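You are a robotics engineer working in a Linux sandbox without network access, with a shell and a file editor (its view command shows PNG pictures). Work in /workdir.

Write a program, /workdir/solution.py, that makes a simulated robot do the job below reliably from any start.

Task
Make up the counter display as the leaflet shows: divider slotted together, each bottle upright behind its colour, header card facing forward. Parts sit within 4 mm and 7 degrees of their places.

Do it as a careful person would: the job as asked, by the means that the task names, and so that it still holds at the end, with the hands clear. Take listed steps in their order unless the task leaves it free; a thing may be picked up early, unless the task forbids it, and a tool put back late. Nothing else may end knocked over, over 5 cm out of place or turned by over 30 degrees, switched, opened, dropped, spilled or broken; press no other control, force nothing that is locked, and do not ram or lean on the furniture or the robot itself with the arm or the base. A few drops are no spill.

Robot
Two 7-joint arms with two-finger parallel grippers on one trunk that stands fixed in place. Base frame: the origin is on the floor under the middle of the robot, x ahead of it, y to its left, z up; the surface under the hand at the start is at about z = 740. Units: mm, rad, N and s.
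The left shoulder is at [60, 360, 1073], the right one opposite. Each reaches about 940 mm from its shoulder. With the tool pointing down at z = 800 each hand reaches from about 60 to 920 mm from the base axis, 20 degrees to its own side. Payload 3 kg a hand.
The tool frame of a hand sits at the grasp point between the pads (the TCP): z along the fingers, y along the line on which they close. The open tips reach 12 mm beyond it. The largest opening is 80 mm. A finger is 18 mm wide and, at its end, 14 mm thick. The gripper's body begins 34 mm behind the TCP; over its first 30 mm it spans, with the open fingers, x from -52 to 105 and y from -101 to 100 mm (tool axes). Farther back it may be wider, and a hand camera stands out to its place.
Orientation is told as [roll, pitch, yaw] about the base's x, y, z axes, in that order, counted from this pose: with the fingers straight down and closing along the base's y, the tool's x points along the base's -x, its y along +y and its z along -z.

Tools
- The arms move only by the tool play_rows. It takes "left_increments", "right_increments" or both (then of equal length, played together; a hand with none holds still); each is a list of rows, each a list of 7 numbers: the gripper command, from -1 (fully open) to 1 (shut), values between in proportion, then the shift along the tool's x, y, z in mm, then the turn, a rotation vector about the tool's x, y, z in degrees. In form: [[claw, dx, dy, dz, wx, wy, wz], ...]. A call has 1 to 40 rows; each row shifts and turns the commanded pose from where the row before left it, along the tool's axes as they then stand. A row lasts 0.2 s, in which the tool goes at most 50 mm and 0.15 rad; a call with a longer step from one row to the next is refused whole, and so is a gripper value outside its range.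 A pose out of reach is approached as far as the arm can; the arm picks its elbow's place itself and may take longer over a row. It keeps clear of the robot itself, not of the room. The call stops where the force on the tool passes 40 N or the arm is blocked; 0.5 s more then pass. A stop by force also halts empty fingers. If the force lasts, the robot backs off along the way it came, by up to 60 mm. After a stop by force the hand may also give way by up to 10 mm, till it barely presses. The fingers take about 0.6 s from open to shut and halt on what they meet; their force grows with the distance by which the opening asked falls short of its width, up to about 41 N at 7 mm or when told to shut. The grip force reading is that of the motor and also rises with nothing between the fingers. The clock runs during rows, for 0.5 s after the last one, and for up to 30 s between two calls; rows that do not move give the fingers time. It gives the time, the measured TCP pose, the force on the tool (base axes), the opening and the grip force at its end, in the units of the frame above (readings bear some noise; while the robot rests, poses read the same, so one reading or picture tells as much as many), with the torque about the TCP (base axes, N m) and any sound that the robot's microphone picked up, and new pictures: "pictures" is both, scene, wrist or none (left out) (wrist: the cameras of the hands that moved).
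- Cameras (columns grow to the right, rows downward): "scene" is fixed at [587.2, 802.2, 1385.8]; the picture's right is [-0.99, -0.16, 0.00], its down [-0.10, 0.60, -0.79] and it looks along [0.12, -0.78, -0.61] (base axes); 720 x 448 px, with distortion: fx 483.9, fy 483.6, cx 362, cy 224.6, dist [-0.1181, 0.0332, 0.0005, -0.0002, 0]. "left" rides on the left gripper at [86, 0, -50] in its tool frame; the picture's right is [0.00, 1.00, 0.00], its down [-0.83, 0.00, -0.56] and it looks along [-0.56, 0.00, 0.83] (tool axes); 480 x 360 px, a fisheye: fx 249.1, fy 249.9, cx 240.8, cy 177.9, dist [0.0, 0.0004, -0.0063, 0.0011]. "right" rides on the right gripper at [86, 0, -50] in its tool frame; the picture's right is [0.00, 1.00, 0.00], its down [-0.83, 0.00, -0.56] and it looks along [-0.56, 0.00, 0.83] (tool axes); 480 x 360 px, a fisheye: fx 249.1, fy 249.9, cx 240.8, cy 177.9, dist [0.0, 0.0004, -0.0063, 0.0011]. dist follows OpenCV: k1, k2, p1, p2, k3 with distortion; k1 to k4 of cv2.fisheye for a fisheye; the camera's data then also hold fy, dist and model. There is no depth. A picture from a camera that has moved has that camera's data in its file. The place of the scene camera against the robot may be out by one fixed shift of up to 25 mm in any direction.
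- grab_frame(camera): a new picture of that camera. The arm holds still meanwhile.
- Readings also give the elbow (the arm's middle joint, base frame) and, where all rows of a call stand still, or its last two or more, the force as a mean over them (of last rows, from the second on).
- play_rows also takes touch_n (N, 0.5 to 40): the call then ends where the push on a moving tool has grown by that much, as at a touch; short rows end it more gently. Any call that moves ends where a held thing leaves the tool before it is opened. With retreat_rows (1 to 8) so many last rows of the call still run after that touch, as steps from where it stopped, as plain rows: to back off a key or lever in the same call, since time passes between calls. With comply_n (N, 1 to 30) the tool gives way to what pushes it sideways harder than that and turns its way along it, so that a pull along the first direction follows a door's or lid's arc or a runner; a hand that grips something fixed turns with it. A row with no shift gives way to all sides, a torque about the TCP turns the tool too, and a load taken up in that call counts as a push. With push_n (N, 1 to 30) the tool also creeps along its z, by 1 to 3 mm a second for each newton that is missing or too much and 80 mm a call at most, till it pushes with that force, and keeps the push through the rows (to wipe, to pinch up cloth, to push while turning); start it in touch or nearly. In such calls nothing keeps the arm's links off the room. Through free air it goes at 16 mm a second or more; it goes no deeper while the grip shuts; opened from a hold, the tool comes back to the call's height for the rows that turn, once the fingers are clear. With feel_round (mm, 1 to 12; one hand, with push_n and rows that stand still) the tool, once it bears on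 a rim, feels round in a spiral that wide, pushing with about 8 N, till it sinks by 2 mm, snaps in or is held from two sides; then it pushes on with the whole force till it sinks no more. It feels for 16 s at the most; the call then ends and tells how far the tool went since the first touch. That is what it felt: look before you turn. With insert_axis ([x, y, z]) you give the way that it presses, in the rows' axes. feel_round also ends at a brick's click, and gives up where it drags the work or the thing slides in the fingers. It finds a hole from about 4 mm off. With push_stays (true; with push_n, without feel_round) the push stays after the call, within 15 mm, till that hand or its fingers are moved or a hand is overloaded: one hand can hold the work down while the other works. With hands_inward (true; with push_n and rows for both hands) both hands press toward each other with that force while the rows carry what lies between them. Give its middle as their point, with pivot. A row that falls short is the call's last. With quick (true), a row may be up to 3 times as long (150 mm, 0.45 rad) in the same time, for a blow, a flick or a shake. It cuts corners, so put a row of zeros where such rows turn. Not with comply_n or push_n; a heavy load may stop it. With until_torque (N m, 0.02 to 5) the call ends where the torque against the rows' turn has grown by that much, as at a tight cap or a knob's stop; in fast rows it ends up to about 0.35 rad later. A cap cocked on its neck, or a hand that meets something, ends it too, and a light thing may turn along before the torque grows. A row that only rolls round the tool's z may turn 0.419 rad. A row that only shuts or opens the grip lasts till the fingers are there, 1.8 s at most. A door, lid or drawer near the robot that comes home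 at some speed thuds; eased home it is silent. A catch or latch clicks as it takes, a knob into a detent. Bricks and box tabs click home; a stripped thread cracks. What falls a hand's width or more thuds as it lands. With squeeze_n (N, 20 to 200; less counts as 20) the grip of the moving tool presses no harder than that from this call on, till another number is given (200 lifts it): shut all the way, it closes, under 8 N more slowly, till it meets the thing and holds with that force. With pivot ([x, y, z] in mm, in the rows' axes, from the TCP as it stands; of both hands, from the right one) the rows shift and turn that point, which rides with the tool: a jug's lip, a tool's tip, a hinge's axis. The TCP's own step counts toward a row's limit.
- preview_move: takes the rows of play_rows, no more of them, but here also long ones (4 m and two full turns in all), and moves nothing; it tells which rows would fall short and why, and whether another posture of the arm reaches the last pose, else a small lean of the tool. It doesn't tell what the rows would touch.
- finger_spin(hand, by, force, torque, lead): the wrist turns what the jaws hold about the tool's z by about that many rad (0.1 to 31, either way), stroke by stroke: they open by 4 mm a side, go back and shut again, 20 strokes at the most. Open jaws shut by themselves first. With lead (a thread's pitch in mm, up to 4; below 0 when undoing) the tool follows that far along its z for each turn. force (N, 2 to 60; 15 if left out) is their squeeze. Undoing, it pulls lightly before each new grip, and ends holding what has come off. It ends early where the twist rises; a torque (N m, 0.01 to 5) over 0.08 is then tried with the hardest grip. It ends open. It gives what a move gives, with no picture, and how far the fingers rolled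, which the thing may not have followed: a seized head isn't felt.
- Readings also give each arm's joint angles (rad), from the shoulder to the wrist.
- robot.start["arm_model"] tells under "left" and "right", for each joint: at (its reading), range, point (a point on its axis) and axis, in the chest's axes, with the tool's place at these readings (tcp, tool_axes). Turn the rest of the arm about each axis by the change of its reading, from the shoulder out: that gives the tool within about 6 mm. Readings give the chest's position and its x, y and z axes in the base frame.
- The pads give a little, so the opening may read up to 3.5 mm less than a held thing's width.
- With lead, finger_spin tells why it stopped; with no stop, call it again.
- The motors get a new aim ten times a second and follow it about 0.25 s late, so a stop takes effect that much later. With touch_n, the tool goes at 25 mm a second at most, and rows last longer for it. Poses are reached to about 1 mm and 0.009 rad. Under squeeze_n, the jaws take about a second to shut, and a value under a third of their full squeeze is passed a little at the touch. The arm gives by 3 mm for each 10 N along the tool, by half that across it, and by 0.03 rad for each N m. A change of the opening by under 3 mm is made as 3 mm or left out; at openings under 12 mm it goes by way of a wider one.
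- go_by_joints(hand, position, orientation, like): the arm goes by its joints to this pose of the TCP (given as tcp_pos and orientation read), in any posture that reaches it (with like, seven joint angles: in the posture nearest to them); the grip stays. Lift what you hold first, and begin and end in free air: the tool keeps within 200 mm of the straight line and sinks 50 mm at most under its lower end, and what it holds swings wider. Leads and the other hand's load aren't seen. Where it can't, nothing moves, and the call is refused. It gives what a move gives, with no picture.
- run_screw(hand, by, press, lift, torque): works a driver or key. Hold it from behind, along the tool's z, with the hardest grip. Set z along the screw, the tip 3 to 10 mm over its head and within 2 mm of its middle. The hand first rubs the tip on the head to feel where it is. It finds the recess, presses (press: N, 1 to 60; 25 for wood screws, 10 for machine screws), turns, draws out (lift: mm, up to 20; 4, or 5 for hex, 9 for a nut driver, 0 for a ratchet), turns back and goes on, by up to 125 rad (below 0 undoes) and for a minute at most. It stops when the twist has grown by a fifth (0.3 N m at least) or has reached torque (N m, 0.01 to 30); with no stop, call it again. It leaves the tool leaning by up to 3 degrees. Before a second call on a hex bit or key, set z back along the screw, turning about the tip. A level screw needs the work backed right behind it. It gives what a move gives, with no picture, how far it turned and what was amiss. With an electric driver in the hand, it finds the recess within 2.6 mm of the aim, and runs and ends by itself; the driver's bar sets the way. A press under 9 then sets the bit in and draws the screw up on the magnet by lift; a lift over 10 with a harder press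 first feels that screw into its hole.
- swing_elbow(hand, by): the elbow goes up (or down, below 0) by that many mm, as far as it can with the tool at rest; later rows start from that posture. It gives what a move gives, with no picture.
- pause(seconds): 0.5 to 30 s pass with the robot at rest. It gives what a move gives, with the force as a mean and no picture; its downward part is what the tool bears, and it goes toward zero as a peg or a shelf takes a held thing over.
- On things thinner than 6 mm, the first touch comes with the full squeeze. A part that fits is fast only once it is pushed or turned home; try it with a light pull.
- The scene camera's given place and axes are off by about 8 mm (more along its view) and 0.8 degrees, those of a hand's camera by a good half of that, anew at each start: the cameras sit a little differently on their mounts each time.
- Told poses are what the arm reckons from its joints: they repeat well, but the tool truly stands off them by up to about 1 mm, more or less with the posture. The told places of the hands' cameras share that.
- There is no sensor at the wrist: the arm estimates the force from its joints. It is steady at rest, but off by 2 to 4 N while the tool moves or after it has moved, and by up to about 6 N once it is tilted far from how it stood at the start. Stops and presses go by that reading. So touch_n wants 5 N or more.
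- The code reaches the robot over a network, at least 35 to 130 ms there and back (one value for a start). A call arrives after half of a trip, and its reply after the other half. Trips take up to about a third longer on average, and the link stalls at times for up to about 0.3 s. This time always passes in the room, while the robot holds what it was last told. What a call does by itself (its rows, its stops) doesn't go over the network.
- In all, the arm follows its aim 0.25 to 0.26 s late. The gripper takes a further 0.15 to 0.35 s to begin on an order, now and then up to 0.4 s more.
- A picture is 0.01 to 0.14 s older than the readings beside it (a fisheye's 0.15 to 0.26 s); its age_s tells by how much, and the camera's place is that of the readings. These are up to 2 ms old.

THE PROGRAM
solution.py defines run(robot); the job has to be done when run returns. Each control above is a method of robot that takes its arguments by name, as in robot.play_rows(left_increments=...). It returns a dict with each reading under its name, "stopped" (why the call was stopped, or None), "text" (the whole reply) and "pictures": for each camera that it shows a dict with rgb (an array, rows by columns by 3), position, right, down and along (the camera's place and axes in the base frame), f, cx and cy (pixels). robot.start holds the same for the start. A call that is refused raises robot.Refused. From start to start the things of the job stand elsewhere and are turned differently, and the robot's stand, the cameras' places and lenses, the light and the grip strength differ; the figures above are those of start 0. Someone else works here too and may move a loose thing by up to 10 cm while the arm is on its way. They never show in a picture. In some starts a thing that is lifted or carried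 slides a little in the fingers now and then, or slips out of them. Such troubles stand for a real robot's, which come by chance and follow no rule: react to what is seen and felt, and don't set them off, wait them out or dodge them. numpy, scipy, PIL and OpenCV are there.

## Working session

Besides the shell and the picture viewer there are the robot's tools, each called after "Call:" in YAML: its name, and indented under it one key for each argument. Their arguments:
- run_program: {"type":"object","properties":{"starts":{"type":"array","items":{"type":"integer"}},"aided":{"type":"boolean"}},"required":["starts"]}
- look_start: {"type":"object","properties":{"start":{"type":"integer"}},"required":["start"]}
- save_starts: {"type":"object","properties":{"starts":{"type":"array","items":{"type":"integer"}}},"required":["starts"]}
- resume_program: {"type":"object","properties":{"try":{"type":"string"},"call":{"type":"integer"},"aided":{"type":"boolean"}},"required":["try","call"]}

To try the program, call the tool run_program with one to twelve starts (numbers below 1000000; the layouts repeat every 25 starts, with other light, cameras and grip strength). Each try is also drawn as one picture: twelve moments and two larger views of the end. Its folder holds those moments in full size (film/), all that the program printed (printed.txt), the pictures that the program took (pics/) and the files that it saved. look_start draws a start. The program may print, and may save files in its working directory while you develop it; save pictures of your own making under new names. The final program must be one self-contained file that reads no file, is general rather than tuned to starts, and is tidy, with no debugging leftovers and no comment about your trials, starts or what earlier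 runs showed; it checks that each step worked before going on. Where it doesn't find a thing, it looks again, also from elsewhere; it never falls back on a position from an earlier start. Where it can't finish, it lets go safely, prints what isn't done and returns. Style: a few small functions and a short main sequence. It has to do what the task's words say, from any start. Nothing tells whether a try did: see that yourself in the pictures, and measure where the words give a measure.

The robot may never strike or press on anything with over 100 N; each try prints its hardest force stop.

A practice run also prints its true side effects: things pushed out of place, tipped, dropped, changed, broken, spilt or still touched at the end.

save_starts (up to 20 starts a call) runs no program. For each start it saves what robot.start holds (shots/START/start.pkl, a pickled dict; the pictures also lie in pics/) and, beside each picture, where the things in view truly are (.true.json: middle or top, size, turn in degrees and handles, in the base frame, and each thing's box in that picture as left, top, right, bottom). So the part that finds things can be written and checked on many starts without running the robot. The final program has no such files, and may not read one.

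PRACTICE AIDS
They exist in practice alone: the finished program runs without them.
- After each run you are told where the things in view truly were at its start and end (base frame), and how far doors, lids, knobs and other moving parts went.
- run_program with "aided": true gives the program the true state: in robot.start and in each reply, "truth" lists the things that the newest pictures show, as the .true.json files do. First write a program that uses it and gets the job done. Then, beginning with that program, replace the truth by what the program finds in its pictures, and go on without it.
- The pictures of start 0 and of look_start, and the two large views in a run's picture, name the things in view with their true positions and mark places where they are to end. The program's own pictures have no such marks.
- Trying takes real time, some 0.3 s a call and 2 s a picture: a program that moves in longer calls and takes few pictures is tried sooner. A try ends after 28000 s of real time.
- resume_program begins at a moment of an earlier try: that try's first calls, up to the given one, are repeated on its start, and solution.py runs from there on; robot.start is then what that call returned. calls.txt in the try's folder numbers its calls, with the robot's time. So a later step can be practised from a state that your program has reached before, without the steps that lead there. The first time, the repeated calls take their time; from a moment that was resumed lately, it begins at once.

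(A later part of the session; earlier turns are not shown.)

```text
 r [ 605.  -41. 1000.] e [-28.6  13.7   0.1] [ 0.1 -0.1 -0.1] F [-0.9, -0.5, -0.5] gap 80.1 0.1 t 61.0 
 r [ 421. -295. 1000.] e [-29.1  14.4  -0.1] [ 0.1 -0.  -0.3] F [2.1, 2.0, 2.5] gap 80.1 0.1 t 63.4 
 r [ 421. -295.  890.] e [-28.8  14.5   0. ] [-0.1  0.1 -0.1] F [1.0, -0.2, 1.7] gap 80.1 0.1 t 64.8 
 r [ 428. -226. 1000.] e [-27.9  13.9   0.6] [-0.2  0.  -0.1] F [0.5, -0.6, 1.3] gap 80.1 0.0 t 66.2 
 r [ 428. -226.  890.] e [-28.6  13.6  -0.6] [-0.1  0.1 -0.1] F [0.5, 0.2, 1.7] gap 80.1 0.1 t 67.4 
 r [ 421. -295.  890.] e [-28.3  14.5   0.2] [0.1 0.  0. ] F [2.0, 1.3, 1.6] gap 48.1 0.1 t 68.5 
 r [ 421. -295.  829.] e [-28.   14.7   0.2] [-0.1  0.1  0. ] F [-0.3, -0.3, 3.3] gap 48.1 0.2 t 69.9 
grip r [ 421. -295.  829.] e [-27.8  14.3  -0.2] [0.  0.1 0. ] F [-0.1, -0.4, 2.7] gap 0.0 23.6 t 71.3 
 r [ 421. -295.  949.] e [-28.5  14.    0.4] [-0.  -0.1 -0.1] F [2.0, 0.6, -0.4] gap 0.0 23.5 t 72.6 
 r [ 421. -295.  837.] e [-28.2  14.8   0.4] [-0.1  0.1  0. ] F [-0.3, -0.4, 1.7] gap 0.0 23.5 t 73.9 
 r [ 421. -295.  825.] e [-27.6  14.2   0.4] [0.  0.1 0. ] F [1.7, 0.1, 2.7] gap 0.0 22.8 t 75.3 
grip r [ 421. -295.  825.] e [-27.6  14.2   0.3] [0.  0.1 0. ] F [1.7, 0.0, 2.6] gap 48.1 0.0 t 76.5 
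 r [ 421. -295.  925.] e [-28.7  14.   -0.6] [0. 0. 0.] F [-0.9, -0.4, 0.7] gap 48.1 0.0 t 77.7 
 r [ 400. -520. 1100.] e [-28.6  13.5   0.1] [0.1 0.  0. ] F [1.5, -0.4, 2.0] gap 48.1 0.0 t 79.8

start 105: the program ran to its end; ended at 78 s after 47 calls; force stops 0; side effects: none; picture: runs/010_start105/film.png
truly, at the start (base frame, mm): counter box middle [770.0, -122.0, 771.0], turned -17.0 degrees; long divider strip middle [790.0, 183.0, 777.0], turned -75.0 degrees; short divider strip middle [631.0, 140.0, 777.0], turned -75.0 degrees; short divider strip middle [684.0, 154.0, 777.0], turned -75.0 degrees; short divider strip middle [737.0, 169.0, 777.0], turned -75.0 degrees; header card middle [842.0, 197.0, 833.0], turned -75.0 degrees; blue display bottle middle [616.0, -237.0, 797.0], turned -125.0 degrees; white display bottle middle [586.0, -332.0, 797.0], turned -52.0 degrees; pink display bottle middle [603.0, -412.0, 797.0], turned -117.0 degrees; orange display bottle middle [698.0, -289.0, 797.0], turned -102.0 degrees; blue display bottle middle [700.0, -502.0, 797.0], turned 42.0 degrees; white display bottle middle [839.0, -297.0, 797.0], turned 73.0 degrees; orange display bottle middle [927.0, -315.0, 797.0], turned -112.0 degrees; pink display bottle middle [815.0, -509.0, 797.0], turned -154.0 degrees; strip stand middle [737.0, 169.0, 752.0], turned -75.0 degrees; purple display bottle middle [725.0, -382.0, 797.0], turned -67.0 degrees
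truly, at the end (base frame, mm): counter box middle [770.0, -122.0, 771.0], turned -17.0 degrees; long divider strip middle [790.0, 183.0, 777.0], turned -75.0 degrees; short divider strip middle [631.0, 140.0, 777.0], turned -75.0 degrees; short divider strip middle [684.0, 154.0, 777.0], turned -75.0 degrees; short divider strip middle [737.0, 169.0, 777.0], turned -75.0 degrees; header card middle [842.0, 197.0, 833.0], turned -75.0 degrees; blue display bottle middle [616.0, -237.0, 797.0], turned -125.0 degrees; white display bottle middle [586.0, -332.0, 797.0], turned -52.0 degrees; pink display bottle middle [603.0, -412.0, 797.0], turned -117.0 degrees; orange display bottle middle [698.0, -289.0, 797.0], turned -102.0 degrees; blue display bottle middle [700.0, -502.0, 797.0], turned 42.0 degrees; white display bottle middle [839.0, -297.0, 797.0], turned 73.0 degrees; orange display bottle middle [927.0, -315.0, 797.0], turned -112.0 degrees; pink display bottle middle [815.0, -509.0, 797.0], turned -154.0 degrees
-0.1  0.  -0.2] F [3.0, 0.6, -1.1] gap 80.0 0.0 t 23.1 
 l [ 697.1  -72.5 1000. ] e [-36.2 -20.7  -2.5] [-0.2  0.1 -0.2] F [0.4, 0.5, -0.6] gap 80.0 0.1 t 27.2 
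 l [697.1 -72.5 935. ] e [-35.7 -19.9  -1.1] [-0.1  0.1  0.1] F [1.6, 2.3, 0.7] gap 80.0 0.1 t 28.8 
 l [697.1 -72.5 935. ] e [-34.8 -19.   -2.1] [0. 0. 0.] F [1.7, 1.5, -0.5] gap 80.0 0.0 t 32.2 
 l [697.1 -72.5 935. ] e [-34.9 -19.9  -0.7] [-0.2 -0.2 -0. ] F [2.4, -0.7, -0.6] gap 80.0 0.2 t 35.5 
 l [ 697.1  -72.5 1000. ] e [-36.3 -19.9  -1.5] [-0.2  0.1  0.1] F [2.3, 0.7, -0.3] gap 80.0 0.1 t 38.8 
 l [ 400.  520. 1100.] e [-36.7 -20.1  -0.2] [-0.1  0.1 -0.1] F [2.1, 0.1, -0.1] gap 80.0 0.0 t 43.0 
 r [ 770. -122. 1000.] e [-28.3  13.4   0.3] [-0.2  0.3 -0.1] F [0.0, -0.8, -1.7] gap 80.0 0.1 t 46.4 
 r [ 770. -122.  935.] e [-28.6  13.   -0.1] [ 0.2  0.  -0.1] F [0.5, 0.0, 0.6] gap 80.0 0.1 t 48.0 
 r [ 770. -122.  935.] e [-28.3  12.   -0.3] [-0.2 -0.1 -0.2] F [-0.3, 0.9, 0.4] gap 80.0 0.0 t 51.4 
 r [ 770. -122.  935.] e [-28.2  13.6  -0.3] [-0.1 -0.1 -0.1] F [0.5, -0.5, -0.5] gap 80.0 0.1 t 54.7 
 r [ 770. -122. 1000.] e [-27.9  13.2  -0.9] [ 0.1 -0.1 -0.3] F [0.3, 0.0, -0.7] gap 80.0 0.1 t 58.0 
 r [ 586. -332. 1000.] e [-28.8  12.7  -0.2] [ 0.2 -0.3 -0.1] F [-1.0, 0.5, -0.3] gap 80.0 0.1 t 60.6 
 r [ 586. -332.  890.] e [-28.8  13.6   0.1] [ 0.1  0.1 -0. ] F [-0.5, 0.6, -0.1] gap 80.0 0.0 t 61.8 
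 r [ 603. -412. 1000.] e [-29.4  12.9  -0.3] [0.2 0.  0. ] F [0.7, 0.1, -1.4] gap 80.0 0.0 t 63.3 
 r [ 603. -412.  890.] e [-29.3  13.3  -0.9] [ 0.1  0.1 -0. ] F [0.5, 0.3, 0.0] gap 80.0 0.0 t 64.7 
 r [ 586. -332.  890.] e [-29.8  13.7  -0.9] [ 0.   0.  -0.1] F [0.1, -0.3, -0.1] gap 48.0 0.0 t 66.0 
 r [ 586. -332.  829.] e [-28.4  13.7  -0.1] [ 0.1  0.1 -0. ] F [0.1, 1.0, -0.1] gap 48.0 0.0 t 67.4 
grip r [ 586. -332.  829.] e [-28.9  13.3  -0.1] [ 0.1  0.1 -0. ] F [-0.2, 0.2, -0.9] gap 0.0 31.5 t 69.0 
 r [ 586. -332.  949.] e [-29.6  13.   -1.3] [ 0.1  0.1 -0. ] F [1.0, 0.8, -1.5] gap 0.0 31.9 t 70.3 
 r [ 586. -332.  837.] e [-28.8  14.5   0.4] [0.1 0.  0.1] F [-0.1, 0.0, -0.5] gap 0.0 31.7 t 71.6 
 r [ 586. -332.  825.] e [-28.9  13.5  -0.1] [0.1 0.  0. ] F [0.9, 0.6, 0.2] gap 0.0 32.1 t 73.0 
grip r [ 586. -332.  825.] e [-29.   13.6  -0.1] [0.1 0.  0. ] F [0.8, 0.6, 0.2] gap 48.0 0.2 t 74.3 
 r [ 586. -332.  925.] e [-29.6  13.3   0.1] [0.1 0.  0. ] F [0.1, 0.5, -1.3] gap 48.0 0.1 t 75.5 
 r [ 400. -520. 1100.] e [-28.9  14.    0.2] [ 0.3 -0.2  0. ] F [0.0, 2.0, -1.2] gap 48.0 0.1 t 77.7

start 106: the program ran to its end; ended at 79 s after 47 calls; force stops 0; side effects: none; picture: runs/010_start106/film.png
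truly, at the start (base frame, mm): counter box middle [744.0, 64.0, 771.0], turned 131.0 degrees; long divider strip middle [806.0, 312.0, 777.0], turned -60.0 degrees; short divider strip middle [662.0, 230.0, 777.0], turned -60.0 degrees; short divider strip middle [710.0, 258.0, 777.0], turned -60.0 degrees; short divider strip middle [758.0, 285.0, 777.0], turned -60.0 degrees; header card middle [852.0, 339.0, 833.0], turned -60.0 degrees; blue display bottle middle [674.0, -144.0, 797.0], turned -128.0 degrees; white display bottle middle [660.0, -220.0, 797.0], turned -76.0 degrees; pink display bottle middle [671.0, -306.0, 797.0], turned -53.0 degrees; orange display bottle middle [772.0, -109.0, 797.0], turned -104.0 degrees; blue display bottle middle [776.0, -359.0, 797.0], turned -74.0 degrees; white display bottle middle [886.0, -90.0, 797.0], turned -96.0 degrees; orange display bottle middle [894.0, -226.0, 797.0], turned -83.0 degrees; pink display bottle middle [920.0, -333.0, 797.0], turned -38.0 degrees; purple display bottle middle [775.0, -232.0, 797.0], turned -67.0 degrees; strip stand middle [758.0, 285.0, 752.0], turned -60.0 degrees
truly, at the end (base frame, mm): counter box middle [744.0, 64.0, 771.0], turned 131.0 degrees; long divider strip middle [806.0, 312.0, 777.0], turned -60.0 degrees; short divider strip middle [662.0, 230.0, 777.0], turned -60.0 degrees; short divider strip middle [710.0, 258.0, 777.0], turned -60.0 degrees; short divider strip middle [758.0, 285.0, 777.0], turned -60.0 degrees; header card middle [852.0, 339.0, 833.0], turned -60.0 degrees; blue display bottle middle [674.0, -144.0, 797.0], turned -128.0 degrees; white display bottle middle [660.0, -221.0, 797.0], turned -74.0 degrees; pink display bottle middle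 [671.0, -306.0, 797.0], turned -53.0 degrees; orange display bottle middle [772.0, -109.0, 797.0], turned -104.0 degrees; blue display bottle middle [776.0, -359.0, 797.0], turned -74.0 degrees; white display bottle middle [886.0, -90.0, 797.0], turned -96.0 degrees; orange display bottle middle [894.0, -226.0, 797.0], turned -83.0 degrees; pink display bottle middle [920.0, -333.0, 797.0], turned -38.0 degrees
[-0.3 -0.1 -0. ] F [1.3, 1.7, -1.7] gap 80.0 0.0 t 24.2 
 l [ 744.   64. 1000.] e [-37.5 -17.4  -1.3] [-0.1  0.   0. ] F [0.7, 0.0, -2.1] gap 80.0 0.1 t 28.5 
 l [744.  64. 935.] e [-37.7 -18.8  -1.2] [-0.1  0.2 -0. ] F [0.7, -0.1, -0.9] gap 80.0 0.0 t 30.8 
 l [744.  64. 935.] e [-37.7 -18.8  -1.4] [ 0.1  0.1 -0.2] F [1.4, 0.5, -0.7] gap 80.0 0.0 t 34.0 
 l [744.  64. 935.] e [-38.6 -19.1  -1.8] [ 0.1 -0.1 -0.3] F [0.7, -0.5, -2.1] gap 80.0 0.1 t 37.2 
 l [ 744.   64. 1000.] e [-38.3 -19.1  -1.7] [-0.1  0.2  0.2] F [0.9, 0.1, -1.1] gap 80.0 0.0 t 40.4 
 l [ 400.  520. 1100.] e [-37.7 -20.1  -1. ] [-0.2  0.  -0.1] F [0.8, 1.3, 0.2] gap 80.0 0.1 t 44.7 
 r [ 714.5   45.7 1000. ] e [-28.3  14.3  -0.8] [-0.2 -0.   0.1] F [2.0, -1.4, 3.0] gap 80.0 0.2 t 48.7 
 r [714.5  45.7 935. ] e [-28.7  15.3  -1.2] [ 0.  -0.2 -0.1] F [2.0, 1.5, 0.4] gap 80.0 0.0 t 50.2 
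 r [714.5  45.7 935. ] e [-27.4  14.7  -0.7] [ 0.  -0.2  0.3] F [1.7, 0.7, 0.0] gap 80.0 0.0 t 53.4 
 r [714.5  45.7 935. ] e [-27.9  14.3  -0.9] [ 0.1 -0.2  0.1] F [1.2, 1.3, -1.1] gap 80.0 0.1 t 56.7 
 r [ 714.5   45.7 1000. ] e [-28.   14.6  -0.6] [-0.1 -0.1 -0.3] F [1.6, 0.4, 1.3] gap 80.0 0.0 t 59.9 
 r [ 660. -220. 1000.] e [-28.2  14.2  -1. ] [ 0.3 -0.3 -0.4] F [2.6, 0.7, 2.7] gap 80.0 0.0 t 62.3 
 r [ 660. -220.  890.] e [-28.   14.5  -0.6] [ 0.1 -0.2 -0.1] F [0.7, -0.1, 2.3] gap 80.0 0.2 t 63.4 
 r [ 671. -306. 1000.] e [-28.2  14.4  -1.7] [ 0.2 -0.2 -0.1] F [0.6, -0.4, 0.3] gap 80.0 0.0 t 64.8 
 r [ 671. -306.  890.] e [-27.7  14.8  -1.3] [ 0.1 -0.2 -0.1] F [1.7, 0.3, 0.3] gap 80.0 0.1 t 65.9 
 r [ 660. -220.  890.] e [-28.1  14.5  -1.6] [-0.  -0.2 -0.2] F [1.2, 0.2, -0.4] gap 48.0 0.0 t 67.1 
 r [ 660. -220.  829.] e [-27.9  14.7  -0.8] [ 0.1 -0.2 -0.1] F [2.2, 0.9, 1.9] gap 48.0 0.0 t 68.5 
grip r [ 660. -220.  829.] e [-27.9  14.6  -1. ] [ 0.1 -0.2 -0.1] F [2.2, 0.5, 1.5] gap 0.0 25.1 t 69.9 
 r [ 660. -220.  949.] e [-28.7  14.2  -1.3] [ 0.2 -0.2 -0.2] F [2.5, 0.2, 1.8] gap 0.0 25.6 t 71.1 
 r [ 660. -220.  837.] e [-27.9  14.5  -1.2] [ 0.   0.1 -0.1] F [1.8, 0.9, 1.6] gap 0.0 25.4 t 72.3 
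 r [ 660. -220.  825.] e [-27.8  14.4  -1. ] [ 0.   0.  -0.1] F [0.2, 0.1, 0.8] gap 0.0 26.0 t 73.6 
grip r [ 660. -220.  825.] e [-27.7  14.5  -0.9] [ 0.   0.  -0.1] F [0.1, 0.0, 0.7] gap 48.3 0.1 t 75.0 
 r [ 660. -220.  925.] e [-27.3  14.5  -1.8] [ 0.1 -0.  -0.1] F [0.9, 1.1, -0.1] gap 48.3 0.0 t 76.1 
 r [ 400. -520. 1100.] e [-28.   14.2  -1.7] [ 0.3 -0.2  0. ] F [1.2, -0.5, 0.0] gap 48.3 0.1 t 78.9

start 107: the program ran to its end; ended at 85 s after 47 calls; force stops 0; side effects: none; picture: runs/010_start107/film.png
truly, at the start (base frame, mm): counter box middle [758.0, 187.0, 771.0], turned 167.0 degrees; long divider strip middle [673.0, 416.0, 777.0], turned -88.0 degrees; short divider strip middle [508.0, 410.0, 777.0], turned -88.0 degrees; short divider strip middle [563.0, 412.0, 777.0], turned -88.0 degrees; short divider strip middle [618.0, 414.0, 777.0], turned -88.0 degrees; header card middle [726.0, 418.0, 833.0], turned -88.0 degrees; blue display bottle middle [553.0, 0.0, 797.0], turned -122.0 degrees; white display bottle middle [536.0, -116.0, 797.0], turned -101.0 degrees; pink display bottle middle [548.0, -302.0, 797.0], turned 48.0 degrees; orange display bottle middle [647.0, -67.0, 797.0], turned -113.0 degrees; blue display bottle middle [519.0, -219.0, 797.0], turned -74.0 degrees; white display bottle middle [754.0, -60.0, 797.0], turned -109.0 degrees; orange display bottle middle [845.0, -174.0, 797.0], turned -104.0 degrees; pink display bottle middle [798.0, -277.0, 797.0], turned -59.0 degrees; strip stand middle [618.0, 414.0, 752.0], turned -88.0 degrees; purple display bottle middle [625.0, -182.0, 797.0], turned -67.0 degrees
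truly, at the end (base frame, mm): counter box middle [758.0, 187.0, 771.0], turned 167.0 degrees; long divider strip middle [673.0, 416.0, 777.0], turned -88.0 degrees; short divider strip middle [508.0, 410.0, 777.0], turned -88.0 degrees; short divider strip middle [563.0, 412.0, 777.0], turned -88.0 degrees; short divider strip middle [618.0, 414.0, 777.0], turned -88.0 degrees; header card middle [726.0, 418.0, 833.0], turned -88.0 degrees; blue display bottle middle [553.0, 0.0, 797.0], turned -122.0 degrees; white display bottle middle [536.0, -116.0, 797.0], turned -101.0 degrees; pink display bottle middle [548.0, -302.0, 797.0], turned 48.0 degrees; orange display bottle middle [647.0, -67.0, 797.0], turned -113.0 degrees; blue display bottle middle [519.0, -219.0, 797.0], turned -74.0 degrees; white display bottle middle [754.0, -60.0, 797.0], turned -109.0 degrees; orange display bottle middle [845.0, -174.0, 797.0], turned -104.0 degrees; pink display bottle middle [798.0, -277.0, 797.0], turned -59.0 degrees; strip stand middle [618.0, 414.0, 752.0], turned -88.0 degrees
0.   0.2  0.1] F [-0.2, 0.3, 1.1] gap 79.9 0.0 t 26.2 
 l [ 758.  187. 1000.] e [-36.7 -16.8  -0.1] [-0.   0.2  0.1] F [0.2, -2.0, 0.0] gap 79.9 0.0 t 30.2 
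 l [758. 187. 935.] e [-36.6 -17.9   0. ] [-0.   0.  -0.2] F [0.2, -1.0, 0.8] gap 79.9 0.0 t 32.6 
 l [758. 187. 935.] e [-36.6 -18.3  -0.4] [ 0.1  0.3 -0.2] F [-0.5, -2.4, 0.2] gap 79.9 0.1 t 36.0 
 l [758. 187. 935.] e [-36.4 -17.5  -0.3] [-0.1  0.2 -0. ] F [-0.1, -1.2, 0.7] gap 79.9 0.0 t 39.3 
 l [ 758.  187. 1000.] e [-36.6 -18.2  -0.9] [-0.2  0.1  0. ] F [-0.2, -0.4, 0.7] gap 79.9 0.1 t 42.8 
 l [ 400.  520. 1100.] e [-37.2 -18.3   0.2] [-0.4 -0.1 -0. ] F [0.2, -1.0, 0.3] gap 79.9 0.0 t 46.1 
 r [ 666.1  115.  1000. ] e [-27.3  16.2   0.2] [-0.4  0.2  0. ] F [-2.4, -0.4, 1.7] gap 79.9 0.0 t 50.3 
 r [666.1 115.  935. ] e [-27.5  15.6  -1.6] [-0.3  0.  -0.2] F [-1.8, -0.5, 3.8] gap 79.9 0.0 t 51.9 
 r [666.1 115.  935. ] e [-27.8  15.4  -0.3] [0.  0.  0.4] F [0.7, -1.0, 3.5] gap 79.9 0.0 t 55.3 
 r [666.1 115.  935. ] e [-28.2  15.8  -0.4] [-0.2  0.1 -0.1] F [0.5, -0.5, 1.9] gap 79.9 0.0 t 58.7 
 r [ 666.1  115.  1000. ] e [-28.1  16.2  -1.1] [-0.1 -0.2 -0.2] F [-0.2, -0.3, 0.6] gap 79.9 0.0 t 62.0 
 r [ 519. -219. 1000.] e [-28.3  15.   -0.8] [ 0.3 -0.1 -0.3] F [-0.5, 1.2, 2.8] gap 79.9 0.1 t 64.7 
 r [ 519. -219.  890.] e [-28.   15.6  -0.3] [ 0.1  0.1 -0.1] F [1.9, -1.5, 1.9] gap 79.9 0.0 t 66.0 
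 r [ 536. -116. 1000.] e [-27.5  15.2  -1.2] [ 0.1 -0.  -0.1] F [-1.5, 0.7, 2.5] gap 79.9 0.1 t 68.4 
 r [ 536. -116.  890.] e [-28.8  15.7  -0.7] [ 0.   0.  -0.1] F [-1.3, -0.9, 4.2] gap 79.9 0.1 t 69.6 
 r [ 519. -219.  890.] e [-28.2  16.5  -1. ] [0. 0. 0.] F [-1.6, -0.5, 3.3] gap 47.9 0.1 t 71.7 
 r [ 519. -219.  829.] e [-28.8  16.   -0.6] [ 0.   0.  -0.1] F [1.9, 1.2, 2.3] gap 47.9 0.0 t 73.9 
grip r [ 519. -219.  829.] e [-28.6  16.   -0.6] [ 0.   0.  -0.1] F [2.0, 1.3, 2.2] gap 0.0 32.3 t 75.3 
 r [ 519. -219.  949.] e [-28.1  15.7  -1. ] [0.1 0.  0. ] F [-0.6, -1.4, 2.7] gap 0.0 31.8 t 76.7 
 r [ 519. -219.  837.] e [-28.3  16.1   0.1] [0. 0. 0.] F [-0.3, -0.4, 2.7] gap 0.0 31.8 t 78.0 
 r [ 519. -219.  825.] e [-28.2  15.3   0. ] [ 0.   0.  -0.1] F [-1.0, -0.5, 2.1] gap 0.0 31.9 t 79.5 
grip r [ 519. -219.  825.] e [-28.3  15.3   0.1] [ 0.   0.  -0.1] F [-0.9, -0.5, 2.2] gap 48.2 0.1 t 80.7 
 r [ 519. -219.  925.] e [-28.4  15.9  -0.4] [ 0.1 -0.  -0.1] F [-1.1, 0.7, 1.5] gap 48.2 0.0 t 81.9 
 r [ 400. -520. 1100.] e [-28.7  16.4  -0.4] [ 0.3 -0.2  0. ] F [-1.3, 0.2, 2.6] gap 48.2 0.1 t 84.5

start 108: the program ran to its end; ended at 84 s after 47 calls; force stops 0; side effects: none; picture: runs/010_start108/film.png
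truly, at the start (base frame, mm): counter box middle [522.0, 23.0, 771.0], turned 145.0 degrees; long divider strip middle [649.0, 275.0, 777.0], turned -74.0 degrees; short divider strip middle [490.0, 230.0, 777.0], turned -74.0 degrees; short divider strip middle [543.0, 245.0, 777.0], turned -74.0 degrees; short divider strip middle [596.0, 260.0, 777.0], turned -74.0 degrees; header card middle [700.0, 289.0, 833.0], turned -74.0 degrees; blue display bottle middle [414.0, -168.0, 797.0], turned -141.0 degrees; white display bottle middle [453.0, -287.0, 797.0], turned -95.0 degrees; pink display bottle middle [373.0, -352.0, 797.0], turned -74.0 degrees; orange display bottle middle [518.0, -128.0, 797.0], turned -109.0 degrees; blue display bottle middle [514.0, -358.0, 797.0], turned -157.0 degrees; white display bottle middle [683.0, -127.0, 797.0], turned -70.0 degrees; orange display bottle middle [724.0, -208.0, 797.0], turned 117.0 degrees; pink display bottle middle [628.0, -278.0, 797.0], turned -78.0 degrees; purple display bottle middle [525.0, -282.0, 797.0], turned -67.0 degrees; strip stand middle [596.0, 260.0, 752.0], turned -74.0 degrees
truly, at the end (base frame, mm): counter box middle [522.0, 23.0, 771.0], turned 145.0 degrees; long divider strip middle [649.0, 275.0, 777.0], turned -74.0 degrees; short divider strip middle [490.0, 230.0, 777.0], turned -74.0 degrees; short divider strip middle [543.0, 245.0, 777.0], turned -74.0 degrees; short divider strip middle [596.0, 260.0, 777.0], turned -74.0 degrees; header card middle [700.0, 289.0, 833.0], turned -74.0 degrees; blue display bottle middle [414.0, -168.0, 797.0], turned -141.0 degrees; white display bottle middle [453.0, -287.0, 797.0], turned -95.0 degrees; pink display bottle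 middle [373.0, -352.0, 797.0], turned -74.0 degrees; orange display bottle middle [518.0, -128.0, 797.0], turned -109.0 degrees; blue display bottle middle [514.0, -358.0, 797.0], turned -157.0 degrees; white display bottle middle [683.0, -127.0, 797.0], turned -70.0 degrees; orange display bottle middle [724.0, -208.0, 797.0], turned 117.0 degrees; pink display bottle middle [628.0, -278.0, 797.0], turned -78.0 degrees; purple display bottle middle [525.0, -282.0, 797.0], turned -67.0 degrees
.9 -18.8  -1. ] [ 0.1 -0.2  0.1] F [0.0, 0.2, -1.8] gap 80.0 0.0 t 25.8 
 l [ 522.   23. 1000.] e [-35.  -17.9   0.2] [ 0.1 -0.2  0.1] F [1.5, 0.5, -1.9] gap 80.0 0.1 t 30.0 
 l [522.  23. 935.] e [-35.3 -18.5   0.3] [ 0.3  0.  -0. ] F [0.9, -0.2, -1.4] gap 80.0 0.1 t 32.4 
 l [522.  23. 935.] e [-35.2 -17.7   0.2] [-0.1 -0.1 -0.3] F [-0.2, 0.1, -0.6] gap 80.0 0.0 t 35.9 
 l [522.  23. 935.] e [-36.4 -18.8   0.6] [ 0.1 -0.1 -0.3] F [0.9, 0.2, -1.0] gap 80.0 0.1 t 39.3 
 l [ 522.   23. 1000.] e [-35.3 -18.4   0.1] [-0.2  0.   0. ] F [1.0, -0.2, -0.5] gap 80.0 0.1 t 42.7 
 l [ 400.  520. 1100.] e [-35.8 -18.9  -0.3] [-0.2 -0.2  0.1] F [0.0, 0.2, 0.1] gap 80.0 0.1 t 46.9 
 r [ 522.   23. 1000.] e [-28.7  16.4  -0.5] [-0.2  0.   0. ] F [0.5, -0.6, 0.3] gap 80.0 0.1 t 50.5 
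 r [522.  23. 935.] e [-27.9  15.7   0. ] [-0.1  0.2  0.1] F [-1.1, 0.4, -0.3] gap 80.0 0.0 t 52.1 
 r [522.  23. 935.] e [-27.8  15.3   0.2] [-0.1  0.2 -0.1] F [0.1, 0.1, 2.7] gap 80.0 0.2 t 55.5 
 r [522.  23. 935.] e [-28.2  15.4   0.4] [-0.1 -0.1  0.2] F [-0.4, -1.4, -0.5] gap 80.0 0.1 t 58.9 
 r [ 522.   23. 1000.] e [-28.3  15.6   0.3] [-0.1  0.3 -0.2] F [1.0, -1.1, 0.8] gap 80.0 0.2 t 62.3 
 r [ 373. -352. 1000.] e [-29.1  15.8  -0.1] [ 0.2 -0.1  0. ] F [0.0, 0.6, 0.3] gap 80.0 0.1 t 65.2 
 r [ 373. -352.  890.] e [-28.9  16.    0.5] [0. 0. 0.] F [0.4, -1.1, 1.1] gap 80.0 0.0 t 66.5 
 r [ 414. -168. 1000.] e [-28.6  16.5   0.4] [-0.2  0.   0. ] F [1.9, 1.2, -0.8] gap 80.0 0.0 t 68.5 
 r [ 414. -168.  890.] e [-28.2  15.9  -0.8] [-0.   0.1  0.1] F [1.7, -0.3, 1.2] gap 80.0 0.0 t 69.7 
 r [ 373. -352.  890.] e [-29.   16.2  -1. ] [ 0.3 -0.1  0.1] F [0.3, 1.5, 2.0] gap 48.0 0.0 t 71.5 
 r [ 373. -352.  829.] e [-28.4  15.9  -0.1] [0. 0. 0.] F [-0.8, 0.2, 0.0] gap 48.0 0.1 t 72.9 
grip r [ 373. -352.  829.] e [-28.3  15.7   0. ] [ 0.  -0.1  0. ] F [-0.8, 0.0, -0.1] gap 0.0 34.9 t 74.7 
 r [ 373. -352.  949.] e [-29.   16.1  -0.6] [ 0.1 -0.2  0.1] F [-0.1, -0.9, -0.3] gap 0.0 35.1 t 76.1 
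 r [ 373. -352.  837.] e [-28.6  16.5  -0.3] [0.  0.  0.1] F [0.3, 0.4, 2.6] gap 0.0 34.5 t 77.6 
 r [ 373. -352.  825.] e [-28.8  16.1   0.2] [ 0.  -0.1  0.1] F [1.4, -1.4, 1.0] gap 0.0 35.5 t 79.0 
grip r [ 373. -352.  825.] e [-28.8  16.    0.2] [ 0.  -0.1  0.1] F [1.4, -1.5, 1.0] gap 48.2 0.3 t 80.5 
 r [ 373. -352.  925.] e [-29.1  15.9  -0.5] [ 0.1 -0.2  0.1] F [0.2, -1.1, -0.4] gap 48.2 0.1 t 81.7 
 r [ 400. -520. 1100.] e [-28.5  15.8  -0.6] [ 0.1 -0.1  0.1] F [1.1, 1.2, 2.4] gap 48.2 0.0 t 83.9

start 109: the program ran to its end; ended at 77 s after 47 calls; force stops 0; side effects: none; picture: runs/010_start109/film.png
truly, at the start (base frame, mm): counter box middle [760.0, 134.0, 771.0], turned 174.0 degrees; long divider strip middle [875.0, 406.0, 777.0], turned -120.0 degrees; short divider strip middle [732.0, 489.0, 777.0], turned -120.0 degrees; short divider strip middle [780.0, 462.0, 777.0], turned -120.0 degrees; short divider strip middle [827.0, 434.0, 777.0], turned -120.0 degrees; header card middle [921.0, 379.0, 833.0], turned -120.0 degrees; blue display bottle middle [633.0, 16.0, 797.0], turned -139.0 degrees; white display bottle middle [637.0, -173.0, 797.0], turned -44.0 degrees; pink display bottle middle [646.0, -308.0, 797.0], turned -82.0 degrees; orange display bottle middle [665.0, -83.0, 797.0], turned -128.0 degrees; blue display bottle middle [725.0, -249.0, 797.0], turned -94.0 degrees; white display bottle middle [804.0, -37.0, 797.0], turned -72.0 degrees; orange display bottle middle [824.0, -164.0, 797.0], turned -142.0 degrees; pink display bottle middle [938.0, -161.0, 797.0], turned -90.0 degrees; purple display bottle middle [725.0, -182.0, 797.0], turned -67.0 degrees
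truly, at the end (base frame, mm): counter box middle [760.0, 134.0, 771.0], turned 174.0 degrees; long divider strip middle [875.0, 406.0, 777.0], turned -120.0 degrees; short divider strip middle [732.0, 489.0, 777.0], turned -120.0 degrees; short divider strip middle [780.0, 462.0, 777.0], turned -120.0 degrees; short divider strip middle [827.0, 434.0, 777.0], turned -120.0 degrees; header card middle [921.0, 379.0, 833.0], turned -120.0 degrees; blue display bottle middle [633.0, 15.0, 797.0], turned -138.0 degrees; white display bottle middle [637.0, -173.0, 797.0], turned -44.0 degrees; pink display bottle middle [646.0, -308.0, 797.0], turned -82.0 degrees; orange display bottle middle [665.0, -83.0, 797.0], turned -128.0 degrees; blue display bottle middle [725.0, -249.0, 797.0], turned -94.0 degrees; white display bottle middle [804.0, -37.0, 797.0], turned -72.0 degrees; orange display bottle middle [824.0, -164.0, 797.0], turned -142.0 degrees; pink display bottle middle [938.0, -161.0, 797.0], turned -90.0 degrees
']
 l [ 400.  520. 1100.] e [-36.5 -18.7  -0.6] [-0.2  0.   0. ] F [0.2, -0.8, 1.8] gap 80.0 0.0 t 21.3 
 l [ 760.  134. 1000.] e [-36.5 -18.1  -0.8] [0.  0.3 0. ] F [0.4, -0.9, 1.3] gap 80.0 0.0 t 25.5 
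 l [760. 134. 935.] e [-37.2 -18.   -0.3] [0.  0.2 0. ] F [0.0, 0.6, 2.0] gap 80.0 0.0 t 27.2 
 l [760. 134. 935.] e [-36.6 -18.2  -0.2] [0.  0.  0.1] F [-0.7, 0.2, 1.3] gap 80.0 0.0 t 31.1 
 l [760. 134. 935.] e [-36.2 -17.9  -1.3] [0.2 0.2 0.1] F [-0.2, 0.6, 1.2] gap 80.0 0.0 t 34.4 
 l [ 760.  134. 1000.] e [-36.4 -18.1  -0.1] [0.2 0.2 0.3] F [-0.3, 0.5, 1.1] gap 80.0 0.0 t 37.6 
 l [ 400.  520. 1100.] e [-37.4 -19.7   0.4] [-0.2 -0.2  0.1] F [0.9, 0.0, 1.3] gap 80.0 0.0 t 41.0 
 r [ 689.1   84.  1000. ] e [-28.6  12.7  -0.7] [-0.2  0.  -0.2] F [0.6, 1.2, 1.2] gap 80.0 0.0 t 45.0 
 r [689.1  84.  935. ] e [-28.4  13.4  -1.4] [-0.1  0.2 -0.1] F [0.9, 0.9, 0.9] gap 80.0 0.0 t 46.5 
 r [689.1  84.  935. ] e [-28.2  13.8  -0.6] [-0.1  0.1  0.2] F [0.4, 1.9, 0.3] gap 80.0 0.1 t 49.7 
 r [689.1  84.  935. ] e [-28.2  13.3  -1.1] [ 0.1 -0.1  0.2] F [1.4, 1.2, 1.7] gap 80.0 0.1 t 52.9 
 r [ 689.1   84.  1000. ] e [-28.1  12.9  -1.4] [ 0.3 -0.2 -0.1] F [0.2, 0.7, -0.3] gap 80.0 0.1 t 56.1 
 r [ 633.   16. 1000.] e [-28.3  13.2  -1.4] [ 0.2  0.1 -0.2] F [0.2, 2.1, 0.8] gap 80.0 0.0 t 58.5 
 r [633.  16. 890.] e [-27.6  13.2  -1.4] [ 0.2  0.2 -0. ] F [0.4, 1.0, 0.5] gap 80.0 0.0 t 59.6 
 r [ 637. -173. 1000.] e [-28.4  13.   -2.3] [0.3 0.2 0.1] F [0.5, 1.7, -0.5] gap 80.0 0.1 t 61.5 
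 r [ 637. -173.  890.] e [-28.4  13.6  -1.6] [ 0.2  0.2 -0. ] F [-0.7, 0.3, 1.2] gap 80.0 0.0 t 62.6 
 r [633.  16. 890.] e [-28.4  13.   -1.9] [ 0.   0.  -0.1] F [-0.2, -0.3, 1.3] gap 48.0 0.1 t 64.2 
 r [633.  16. 829.] e [-28.2  13.7  -1.4] [ 0.1 -0.1  0. ] F [0.6, 1.1, 1.5] gap 48.0 0.1 t 65.6 
grip r [633.  16. 829.] e [-28.3  13.4  -1.7] [ 0.1 -0.1  0. ] F [0.9, 1.0, 1.2] gap 0.0 32.9 t 67.2 
 r [633.  16. 949.] e [-28.1  13.   -1.3] [ 0.1 -0.1  0. ] F [1.7, 1.6, -1.7] gap 0.0 32.6 t 68.4 
 r [633.  16. 837.] e [-27.9  13.3  -1.3] [ 0.2 -0.1  0. ] F [0.7, 0.4, 2.0] gap 0.0 32.7 t 69.6 
 r [633.  16. 825.] e [-27.9  13.1  -1.1] [ 0.1 -0.1  0. ] F [0.7, 0.0, 1.2] gap 0.0 32.7 t 70.9 
grip r [633.  16. 825.] e [-27.9  13.   -1.1] [ 0.1 -0.1  0. ] F [0.4, 0.5, 1.3] gap 47.6 0.0 t 72.1 
 r [633.  16. 925.] e [-28.4  12.8  -1.7] [ 0.1 -0.1  0. ] F [-0.1, 1.4, 1.0] gap 47.6 0.0 t 73.2 
 r [ 400. -520. 1100.] e [-29.7  13.4  -2.4] [ 0.3 -0.2  0. ] F [1.3, 2.0, 0.2] gap 47.6 0.1 t 77.0

start 113: the program ran to its end; ended at 78 s after 47 calls; force stops 0; side effects: none; picture: runs/010_start113/film.png
truly, at the start (base frame, mm): counter box middle [733.0, -54.0, 771.0], turned -162.0 degrees; long divider strip middle [866.0, 152.0, 777.0], turned -103.0 degrees; short divider strip middle [705.0, 189.0, 777.0], turned -103.0 degrees; short divider strip middle [759.0, 176.0, 777.0], turned -103.0 degrees; short divider strip middle [812.0, 164.0, 777.0], turned -103.0 degrees; header card middle [918.0, 140.0, 833.0], turned -103.0 degrees; blue display bottle middle [731.0, -198.0, 797.0], turned -104.0 degrees; white display bottle middle [649.0, -393.0, 797.0], turned -93.0 degrees; pink display bottle middle [583.0, -437.0, 797.0], turned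 -78.0 degrees; orange display bottle middle [630.0, -284.0, 797.0], turned -100.0 degrees; blue display bottle middle [700.0, -456.0, 797.0], turned -74.0 degrees; white display bottle middle [801.0, -243.0, 797.0], turned -97.0 degrees; orange display bottle middle [816.0, -344.0, 797.0], turned -99.0 degrees; pink display bottle middle [817.0, -453.0, 797.0], turned -35.0 degrees; purple display bottle middle [725.0, -382.0, 797.0], turned -67.0 degrees
truly, at the end (base frame, mm): counter box middle [733.0, -54.0, 771.0], turned -162.0 degrees; long divider strip middle [866.0, 152.0, 777.0], turned -103.0 degrees; short divider strip middle [705.0, 189.0, 777.0], turned -103.0 degrees; short divider strip middle [759.0, 176.0, 777.0], turned -103.0 degrees; short divider strip middle [812.0, 164.0, 777.0], turned -103.0 degrees; header card middle [918.0, 140.0, 833.0], turned -103.0 degrees; blue display bottle middle [731.0, -198.0, 797.0], turned -104.0 degrees; white display bottle middle [649.0, -393.0, 797.0], turned -93.0 degrees; pink display bottle middle [585.0, -438.0, 797.0], turned -76.0 degrees; orange display bottle middle [630.0, -284.0, 797.0], turned -100.0 degrees; blue display bottle middle [700.0, -456.0, 797.0], turned -74.0 degrees; white display bottle middle [801.0, -243.0, 797.0], turned -97.0 degrees; orange display bottle middle [816.0, -344.0, 797.0], turned -99.0 degrees; pink display bottle middle [817.0, -453.0, 797.0], turned -35.0 degrees
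 -0.1] F [1.1, 0.3, -0.8] gap 80.0 0.0 t 23.1 
 l [ 715.8  -43.4 1000. ] e [-35.2 -16.4  -0.4] [ 0.1 -0.1  0. ] F [-0.5, 0.7, -1.9] gap 80.0 0.1 t 27.9 
 l [715.8 -43.4 935. ] e [-36.  -16.7  -1. ] [0.2 0.1 0. ] F [2.1, -0.4, 0.1] gap 80.0 0.0 t 30.2 
 l [715.8 -43.4 935. ] e [-35.8 -16.9  -1. ] [0.2 0.1 0. ] F [1.2, 1.5, 1.1] gap 80.0 0.1 t 33.5 
 l [715.8 -43.4 935. ] e [-35.  -16.8  -1.1] [ 0.1 -0.1 -0. ] F [0.7, -0.2, 0.8] gap 80.0 0.0 t 36.7 
 l [ 715.8  -43.4 1000. ] e [-34.7 -17.3  -1. ] [0.  0.2 0.3] F [0.5, -0.5, -1.7] gap 80.0 0.0 t 39.9 
 l [ 400.  520. 1100.] e [-36.1 -17.4  -0.3] [-0.   0.1  0.2] F [3.0, -2.4, -0.6] gap 80.0 0.0 t 43.9 
 r [ 733.  -54. 1000.] e [-27.9  15.1  -2.1] [-0.1 -0.1  0.1] F [0.7, 0.1, -0.2] gap 80.0 0.1 t 47.4 
 r [733. -54. 935.] e [-27.2  15.1  -1.7] [-0.  0.  0.] F [0.2, -0.8, 1.4] gap 80.0 0.1 t 49.0 
 r [733. -54. 935.] e [-27.5  15.   -1.2] [ 0.2 -0.2  0.3] F [-0.4, 0.4, -0.2] gap 80.0 0.0 t 52.2 
 r [733. -54. 935.] e [-26.7  14.4  -1.3] [-0.1 -0.2 -0.2] F [-1.3, -0.6, -1.1] gap 80.0 0.0 t 55.4 
 r [ 733.  -54. 1000.] e [-27.5  14.5  -2.1] [ 0.1 -0.1 -0.1] F [0.7, 0.4, -1.1] gap 80.0 0.1 t 58.6 
 r [ 583. -437. 1000.] e [-27.2  14.5  -2.4] [ 0.2 -0.2  0.1] F [-0.1, 0.7, 0.8] gap 80.0 0.0 t 61.4 
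 r [ 583. -437.  890.] e [-27.   14.7  -2.1] [ 0.1 -0.1  0.3] F [1.2, -1.0, -0.7] gap 80.0 0.0 t 62.6 
 r [ 630. -284. 1000.] e [-27.7  15.3  -1.7] [-0.2 -0.1  0.1] F [-1.0, -0.5, 0.3] gap 80.0 0.0 t 64.2 
 r [ 630. -284.  890.] e [-27.7  14.6  -2.9] [-0.1 -0.1  0.2] F [1.3, 1.7, -0.2] gap 80.0 0.1 t 65.5 
 r [ 583. -437.  890.] e [-27.4  14.7  -1.8] [ 0.1 -0.3  0.2] F [-0.4, 1.3, -1.8] gap 48.1 0.0 t 67.2 
 r [ 583. -437.  829.] e [-26.9  15.3  -2.3] [-0.1 -0.2  0.2] F [1.4, 0.5, -0.4] gap 48.1 0.0 t 68.5 
grip r [ 583. -437.  829.] e [-26.9  15.2  -2.2] [-0.1 -0.2  0.2] F [1.6, 0.4, -0.5] gap 0.0 23.3 t 70.1 
 r [ 583. -437.  949.] e [-27.7  14.3  -2.8] [ 0.  -0.3  0.1] F [0.0, 0.6, 0.2] gap 0.0 23.7 t 71.3 
 r [ 583. -437.  837.] e [-27.   15.   -2.1] [-0.1 -0.1  0.2] F [-1.8, -0.5, 0.4] gap 0.0 23.7 t 72.5 
 r [ 583. -437.  825.] e [-26.9  14.6  -1.3] [-0.1 -0.3  0.2] F [-5.8, -0.1, 11.0] gap 0.0 23.7 t 73.9 
grip r [ 583. -437.  825.] e [-26.9  14.7  -1.8] [ 0.2 -0.1  0.1] F [-2.3, -0.8, -0.4] gap 48.5 0.0 t 75.3 
 r [ 583. -437.  925.] e [-27.6  14.4  -1.9] [ 0.2 -0.2  0.1] F [0.1, -0.4, -1.6] gap 48.5 0.0 t 76.4 
 r [ 400. -520. 1100.] e [-27.7  14.4  -3.4] [ 0.3 -0.4  0.2] F [0.8, 0.6, 0.1] gap 48.5 0.0 t 78.3

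start 122: the program ran to its end; ended at 80 s after 47 calls; force stops 0; side effects: none; picture: runs/010_start122/film.png
truly, at the start (base frame, mm): counter box middle [690.0, 91.0, 771.0], turned 95.0 degrees; long divider strip middle [635.0, 319.0, 777.0], turned -89.0 degrees; short divider strip middle [470.0, 316.0, 777.0], turned -89.0 degrees; short divider strip middle [525.0, 317.0, 777.0], turned -89.0 degrees; short divider strip middle [580.0, 318.0, 777.0], turned -89.0 degrees; header card middle [689.0, 320.0, 833.0], turned -89.0 degrees; blue display bottle middle [497.0, -98.0, 797.0], turned -142.0 degrees; white display bottle middle [481.0, -187.0, 797.0], turned -88.0 degrees; pink display bottle middle [555.0, -316.0, 797.0], turned -59.0 degrees; orange display bottle middle [569.0, -88.0, 797.0], turned -115.0 degrees; blue display bottle middle [553.0, -241.0, 797.0], turned -100.0 degrees; white display bottle middle [637.0, -209.0, 797.0], turned -67.0 degrees; orange display bottle middle [782.0, -274.0, 797.0], turned -37.0 degrees; pink display bottle middle [727.0, -406.0, 797.0], turned -75.0 degrees; purple display bottle middle [625.0, -282.0, 797.0], turned -67.0 degrees; strip stand middle [580.0, 318.0, 752.0], turned -89.0 degrees
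truly, at the end (base frame, mm): counter box middle [690.0, 91.0, 771.0], turned 95.0 degrees; long divider strip middle [635.0, 319.0, 777.0], turned -89.0 degrees; short divider strip middle [470.0, 316.0, 777.0], turned -89.0 degrees; short divider strip middle [525.0, 317.0, 777.0], turned -89.0 degrees; short divider strip middle [580.0, 318.0, 777.0], turned -89.0 degrees; header card middle [689.0, 320.0, 833.0], turned -89.0 degrees; blue display bottle middle [497.0, -98.0, 797.0], turned -142.0 degrees; white display bottle middle [481.0, -187.0, 797.0], turned -88.0 degrees; pink display bottle middle [555.0, -316.0, 797.0], turned -59.0 degrees; orange display bottle middle [569.0, -88.0, 797.0], turned -115.0 degrees; blue display bottle middle [553.0, -241.0, 797.0], turned -100.0 degrees; white display bottle middle [637.0, -209.0, 797.0], turned -67.0 degrees; orange display bottle middle [782.0, -274.0, 797.0], turned -37.0 degrees; pink display bottle middle [727.0, -406.0, 797.0], turned -75.0 degrees
 -0.8, 0.5] gap 80.0 0.0 t 25.7 
 l [ 690.   91. 1000.] e [-35.7 -16.5   0.9] [-0.1  0.1  0. ] F [0.6, -2.6, -1.0] gap 80.0 0.0 t 29.8 
 l [690.  91. 935.] e [-35.1 -17.4  -0.7] [0.1 0.1 0.1] F [-1.2, -0.7, 0.6] gap 80.0 0.1 t 32.1 
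 l [690.  91. 935.] e [-35.6 -17.8  -0.2] [ 0.1  0.1 -0.2] F [-1.2, -0.7, 0.1] gap 80.0 0.0 t 35.3 
 l [690.  91. 935.] e [-35.9 -17.7   0. ] [ 0.   0.2 -0.1] F [0.2, -1.2, -0.8] gap 80.0 0.1 t 38.5 
 l [ 690.   91. 1000.] e [-35.5 -17.6   0.1] [-0.   0.3  0.3] F [0.4, -1.4, -1.4] gap 80.0 0.1 t 41.7 
 l [ 400.  520. 1100.] e [-36.5 -17.5  -0.9] [-0.2 -0.2 -0.1] F [-1.3, -2.6, -1.9] gap 80.0 0.0 t 45.0 
 r [ 686.1   88.2 1000. ] e [-27.8  14.6  -0.7] [-0.1  0.   0. ] F [0.8, -0.2, -1.3] gap 80.0 0.0 t 49.0 
 r [686.1  88.2 935. ] e [-28.4  14.5  -1.1] [ 0.   0.  -0.2] F [0.6, -0.5, -1.5] gap 80.0 0.0 t 50.5 
 r [686.1  88.2 935. ] e [-28.6  14.7  -0.8] [-0.1 -0.1 -0. ] F [1.5, -0.9, -1.3] gap 80.0 0.0 t 53.7 
 r [686.1  88.2 935. ] e [-28.2  14.4  -0.8] [ 0.1 -0.2  0. ] F [1.2, -1.1, -0.2] gap 80.0 0.1 t 56.9 
 r [ 686.1   88.2 1000. ] e [-28.   14.8  -1.2] [-0.1  0.2 -0.3] F [0.3, -0.2, -1.5] gap 80.0 0.1 t 60.1 
 r [ 481. -187. 1000.] e [-28.   15.5  -1.2] [-0.1 -0.2 -0.2] F [1.1, -1.2, -1.2] gap 80.0 0.0 t 63.4 
 r [ 481. -187.  890.] e [-28.2  14.1  -1.2] [-0.  -0.2 -0.2] F [1.2, -1.0, -0.9] gap 80.0 0.2 t 65.3 
 r [ 497.  -98. 1000.] e [-28.6  14.4  -0.4] [-0.2 -0.2 -0.2] F [1.4, -1.7, -1.4] gap 80.0 0.1 t 66.7 
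 r [497. -98. 890.] e [-28.3  14.9  -0.6] [-0.1 -0.2 -0.1] F [0.9, -1.0, -1.6] gap 80.0 0.1 t 67.9 
 r [ 481. -187.  890.] e [-28.3  14.   -0.9] [-0.  -0.2 -0.2] F [1.4, 1.1, -0.5] gap 48.1 0.0 t 69.2 
 r [ 481. -187.  829.] e [-28.3  14.1  -0.9] [-0.1 -0.2 -0.1] F [1.4, -0.7, 0.8] gap 48.1 0.1 t 70.6 
grip r [ 481. -187.  829.] e [-28.5  14.2  -1. ] [-0.1 -0.2 -0.1] F [1.3, -0.7, 0.8] gap 0.0 17.5 t 71.8 
 r [ 481. -187.  949.] e [-28.5  13.8  -1.3] [-0.  -0.2 -0.1] F [0.4, -1.9, -1.8] gap 0.0 17.5 t 73.0 
 r [ 481. -187.  837.] e [-28.4  15.1  -0.1] [-0.1 -0.2 -0.1] F [0.2, -0.9, -0.4] gap 0.0 17.4 t 74.2 
 r [ 481. -187.  825.] e [-28.3  14.3  -0.7] [-0.1 -0.2 -0.1] F [1.0, -0.5, -0.3] gap 0.0 17.4 t 75.5 
grip r [ 481. -187.  825.] e [-28.4  14.4  -0.7] [-0.1 -0.2 -0.1] F [1.0, -0.5, -0.3] gap 47.7 0.0 t 76.7 
 r [ 481. -187.  925.] e [-28.2  14.2  -1.2] [-0.  -0.2 -0.1] F [1.3, 0.4, -1.6] gap 47.7 0.0 t 77.8 
 r [ 400. -520. 1100.] e [-29.2  14.4  -1.3] [ 0.1 -0.3 -0.1] F [0.6, 0.1, -1.0] gap 47.7 0.0 t 80.4
```

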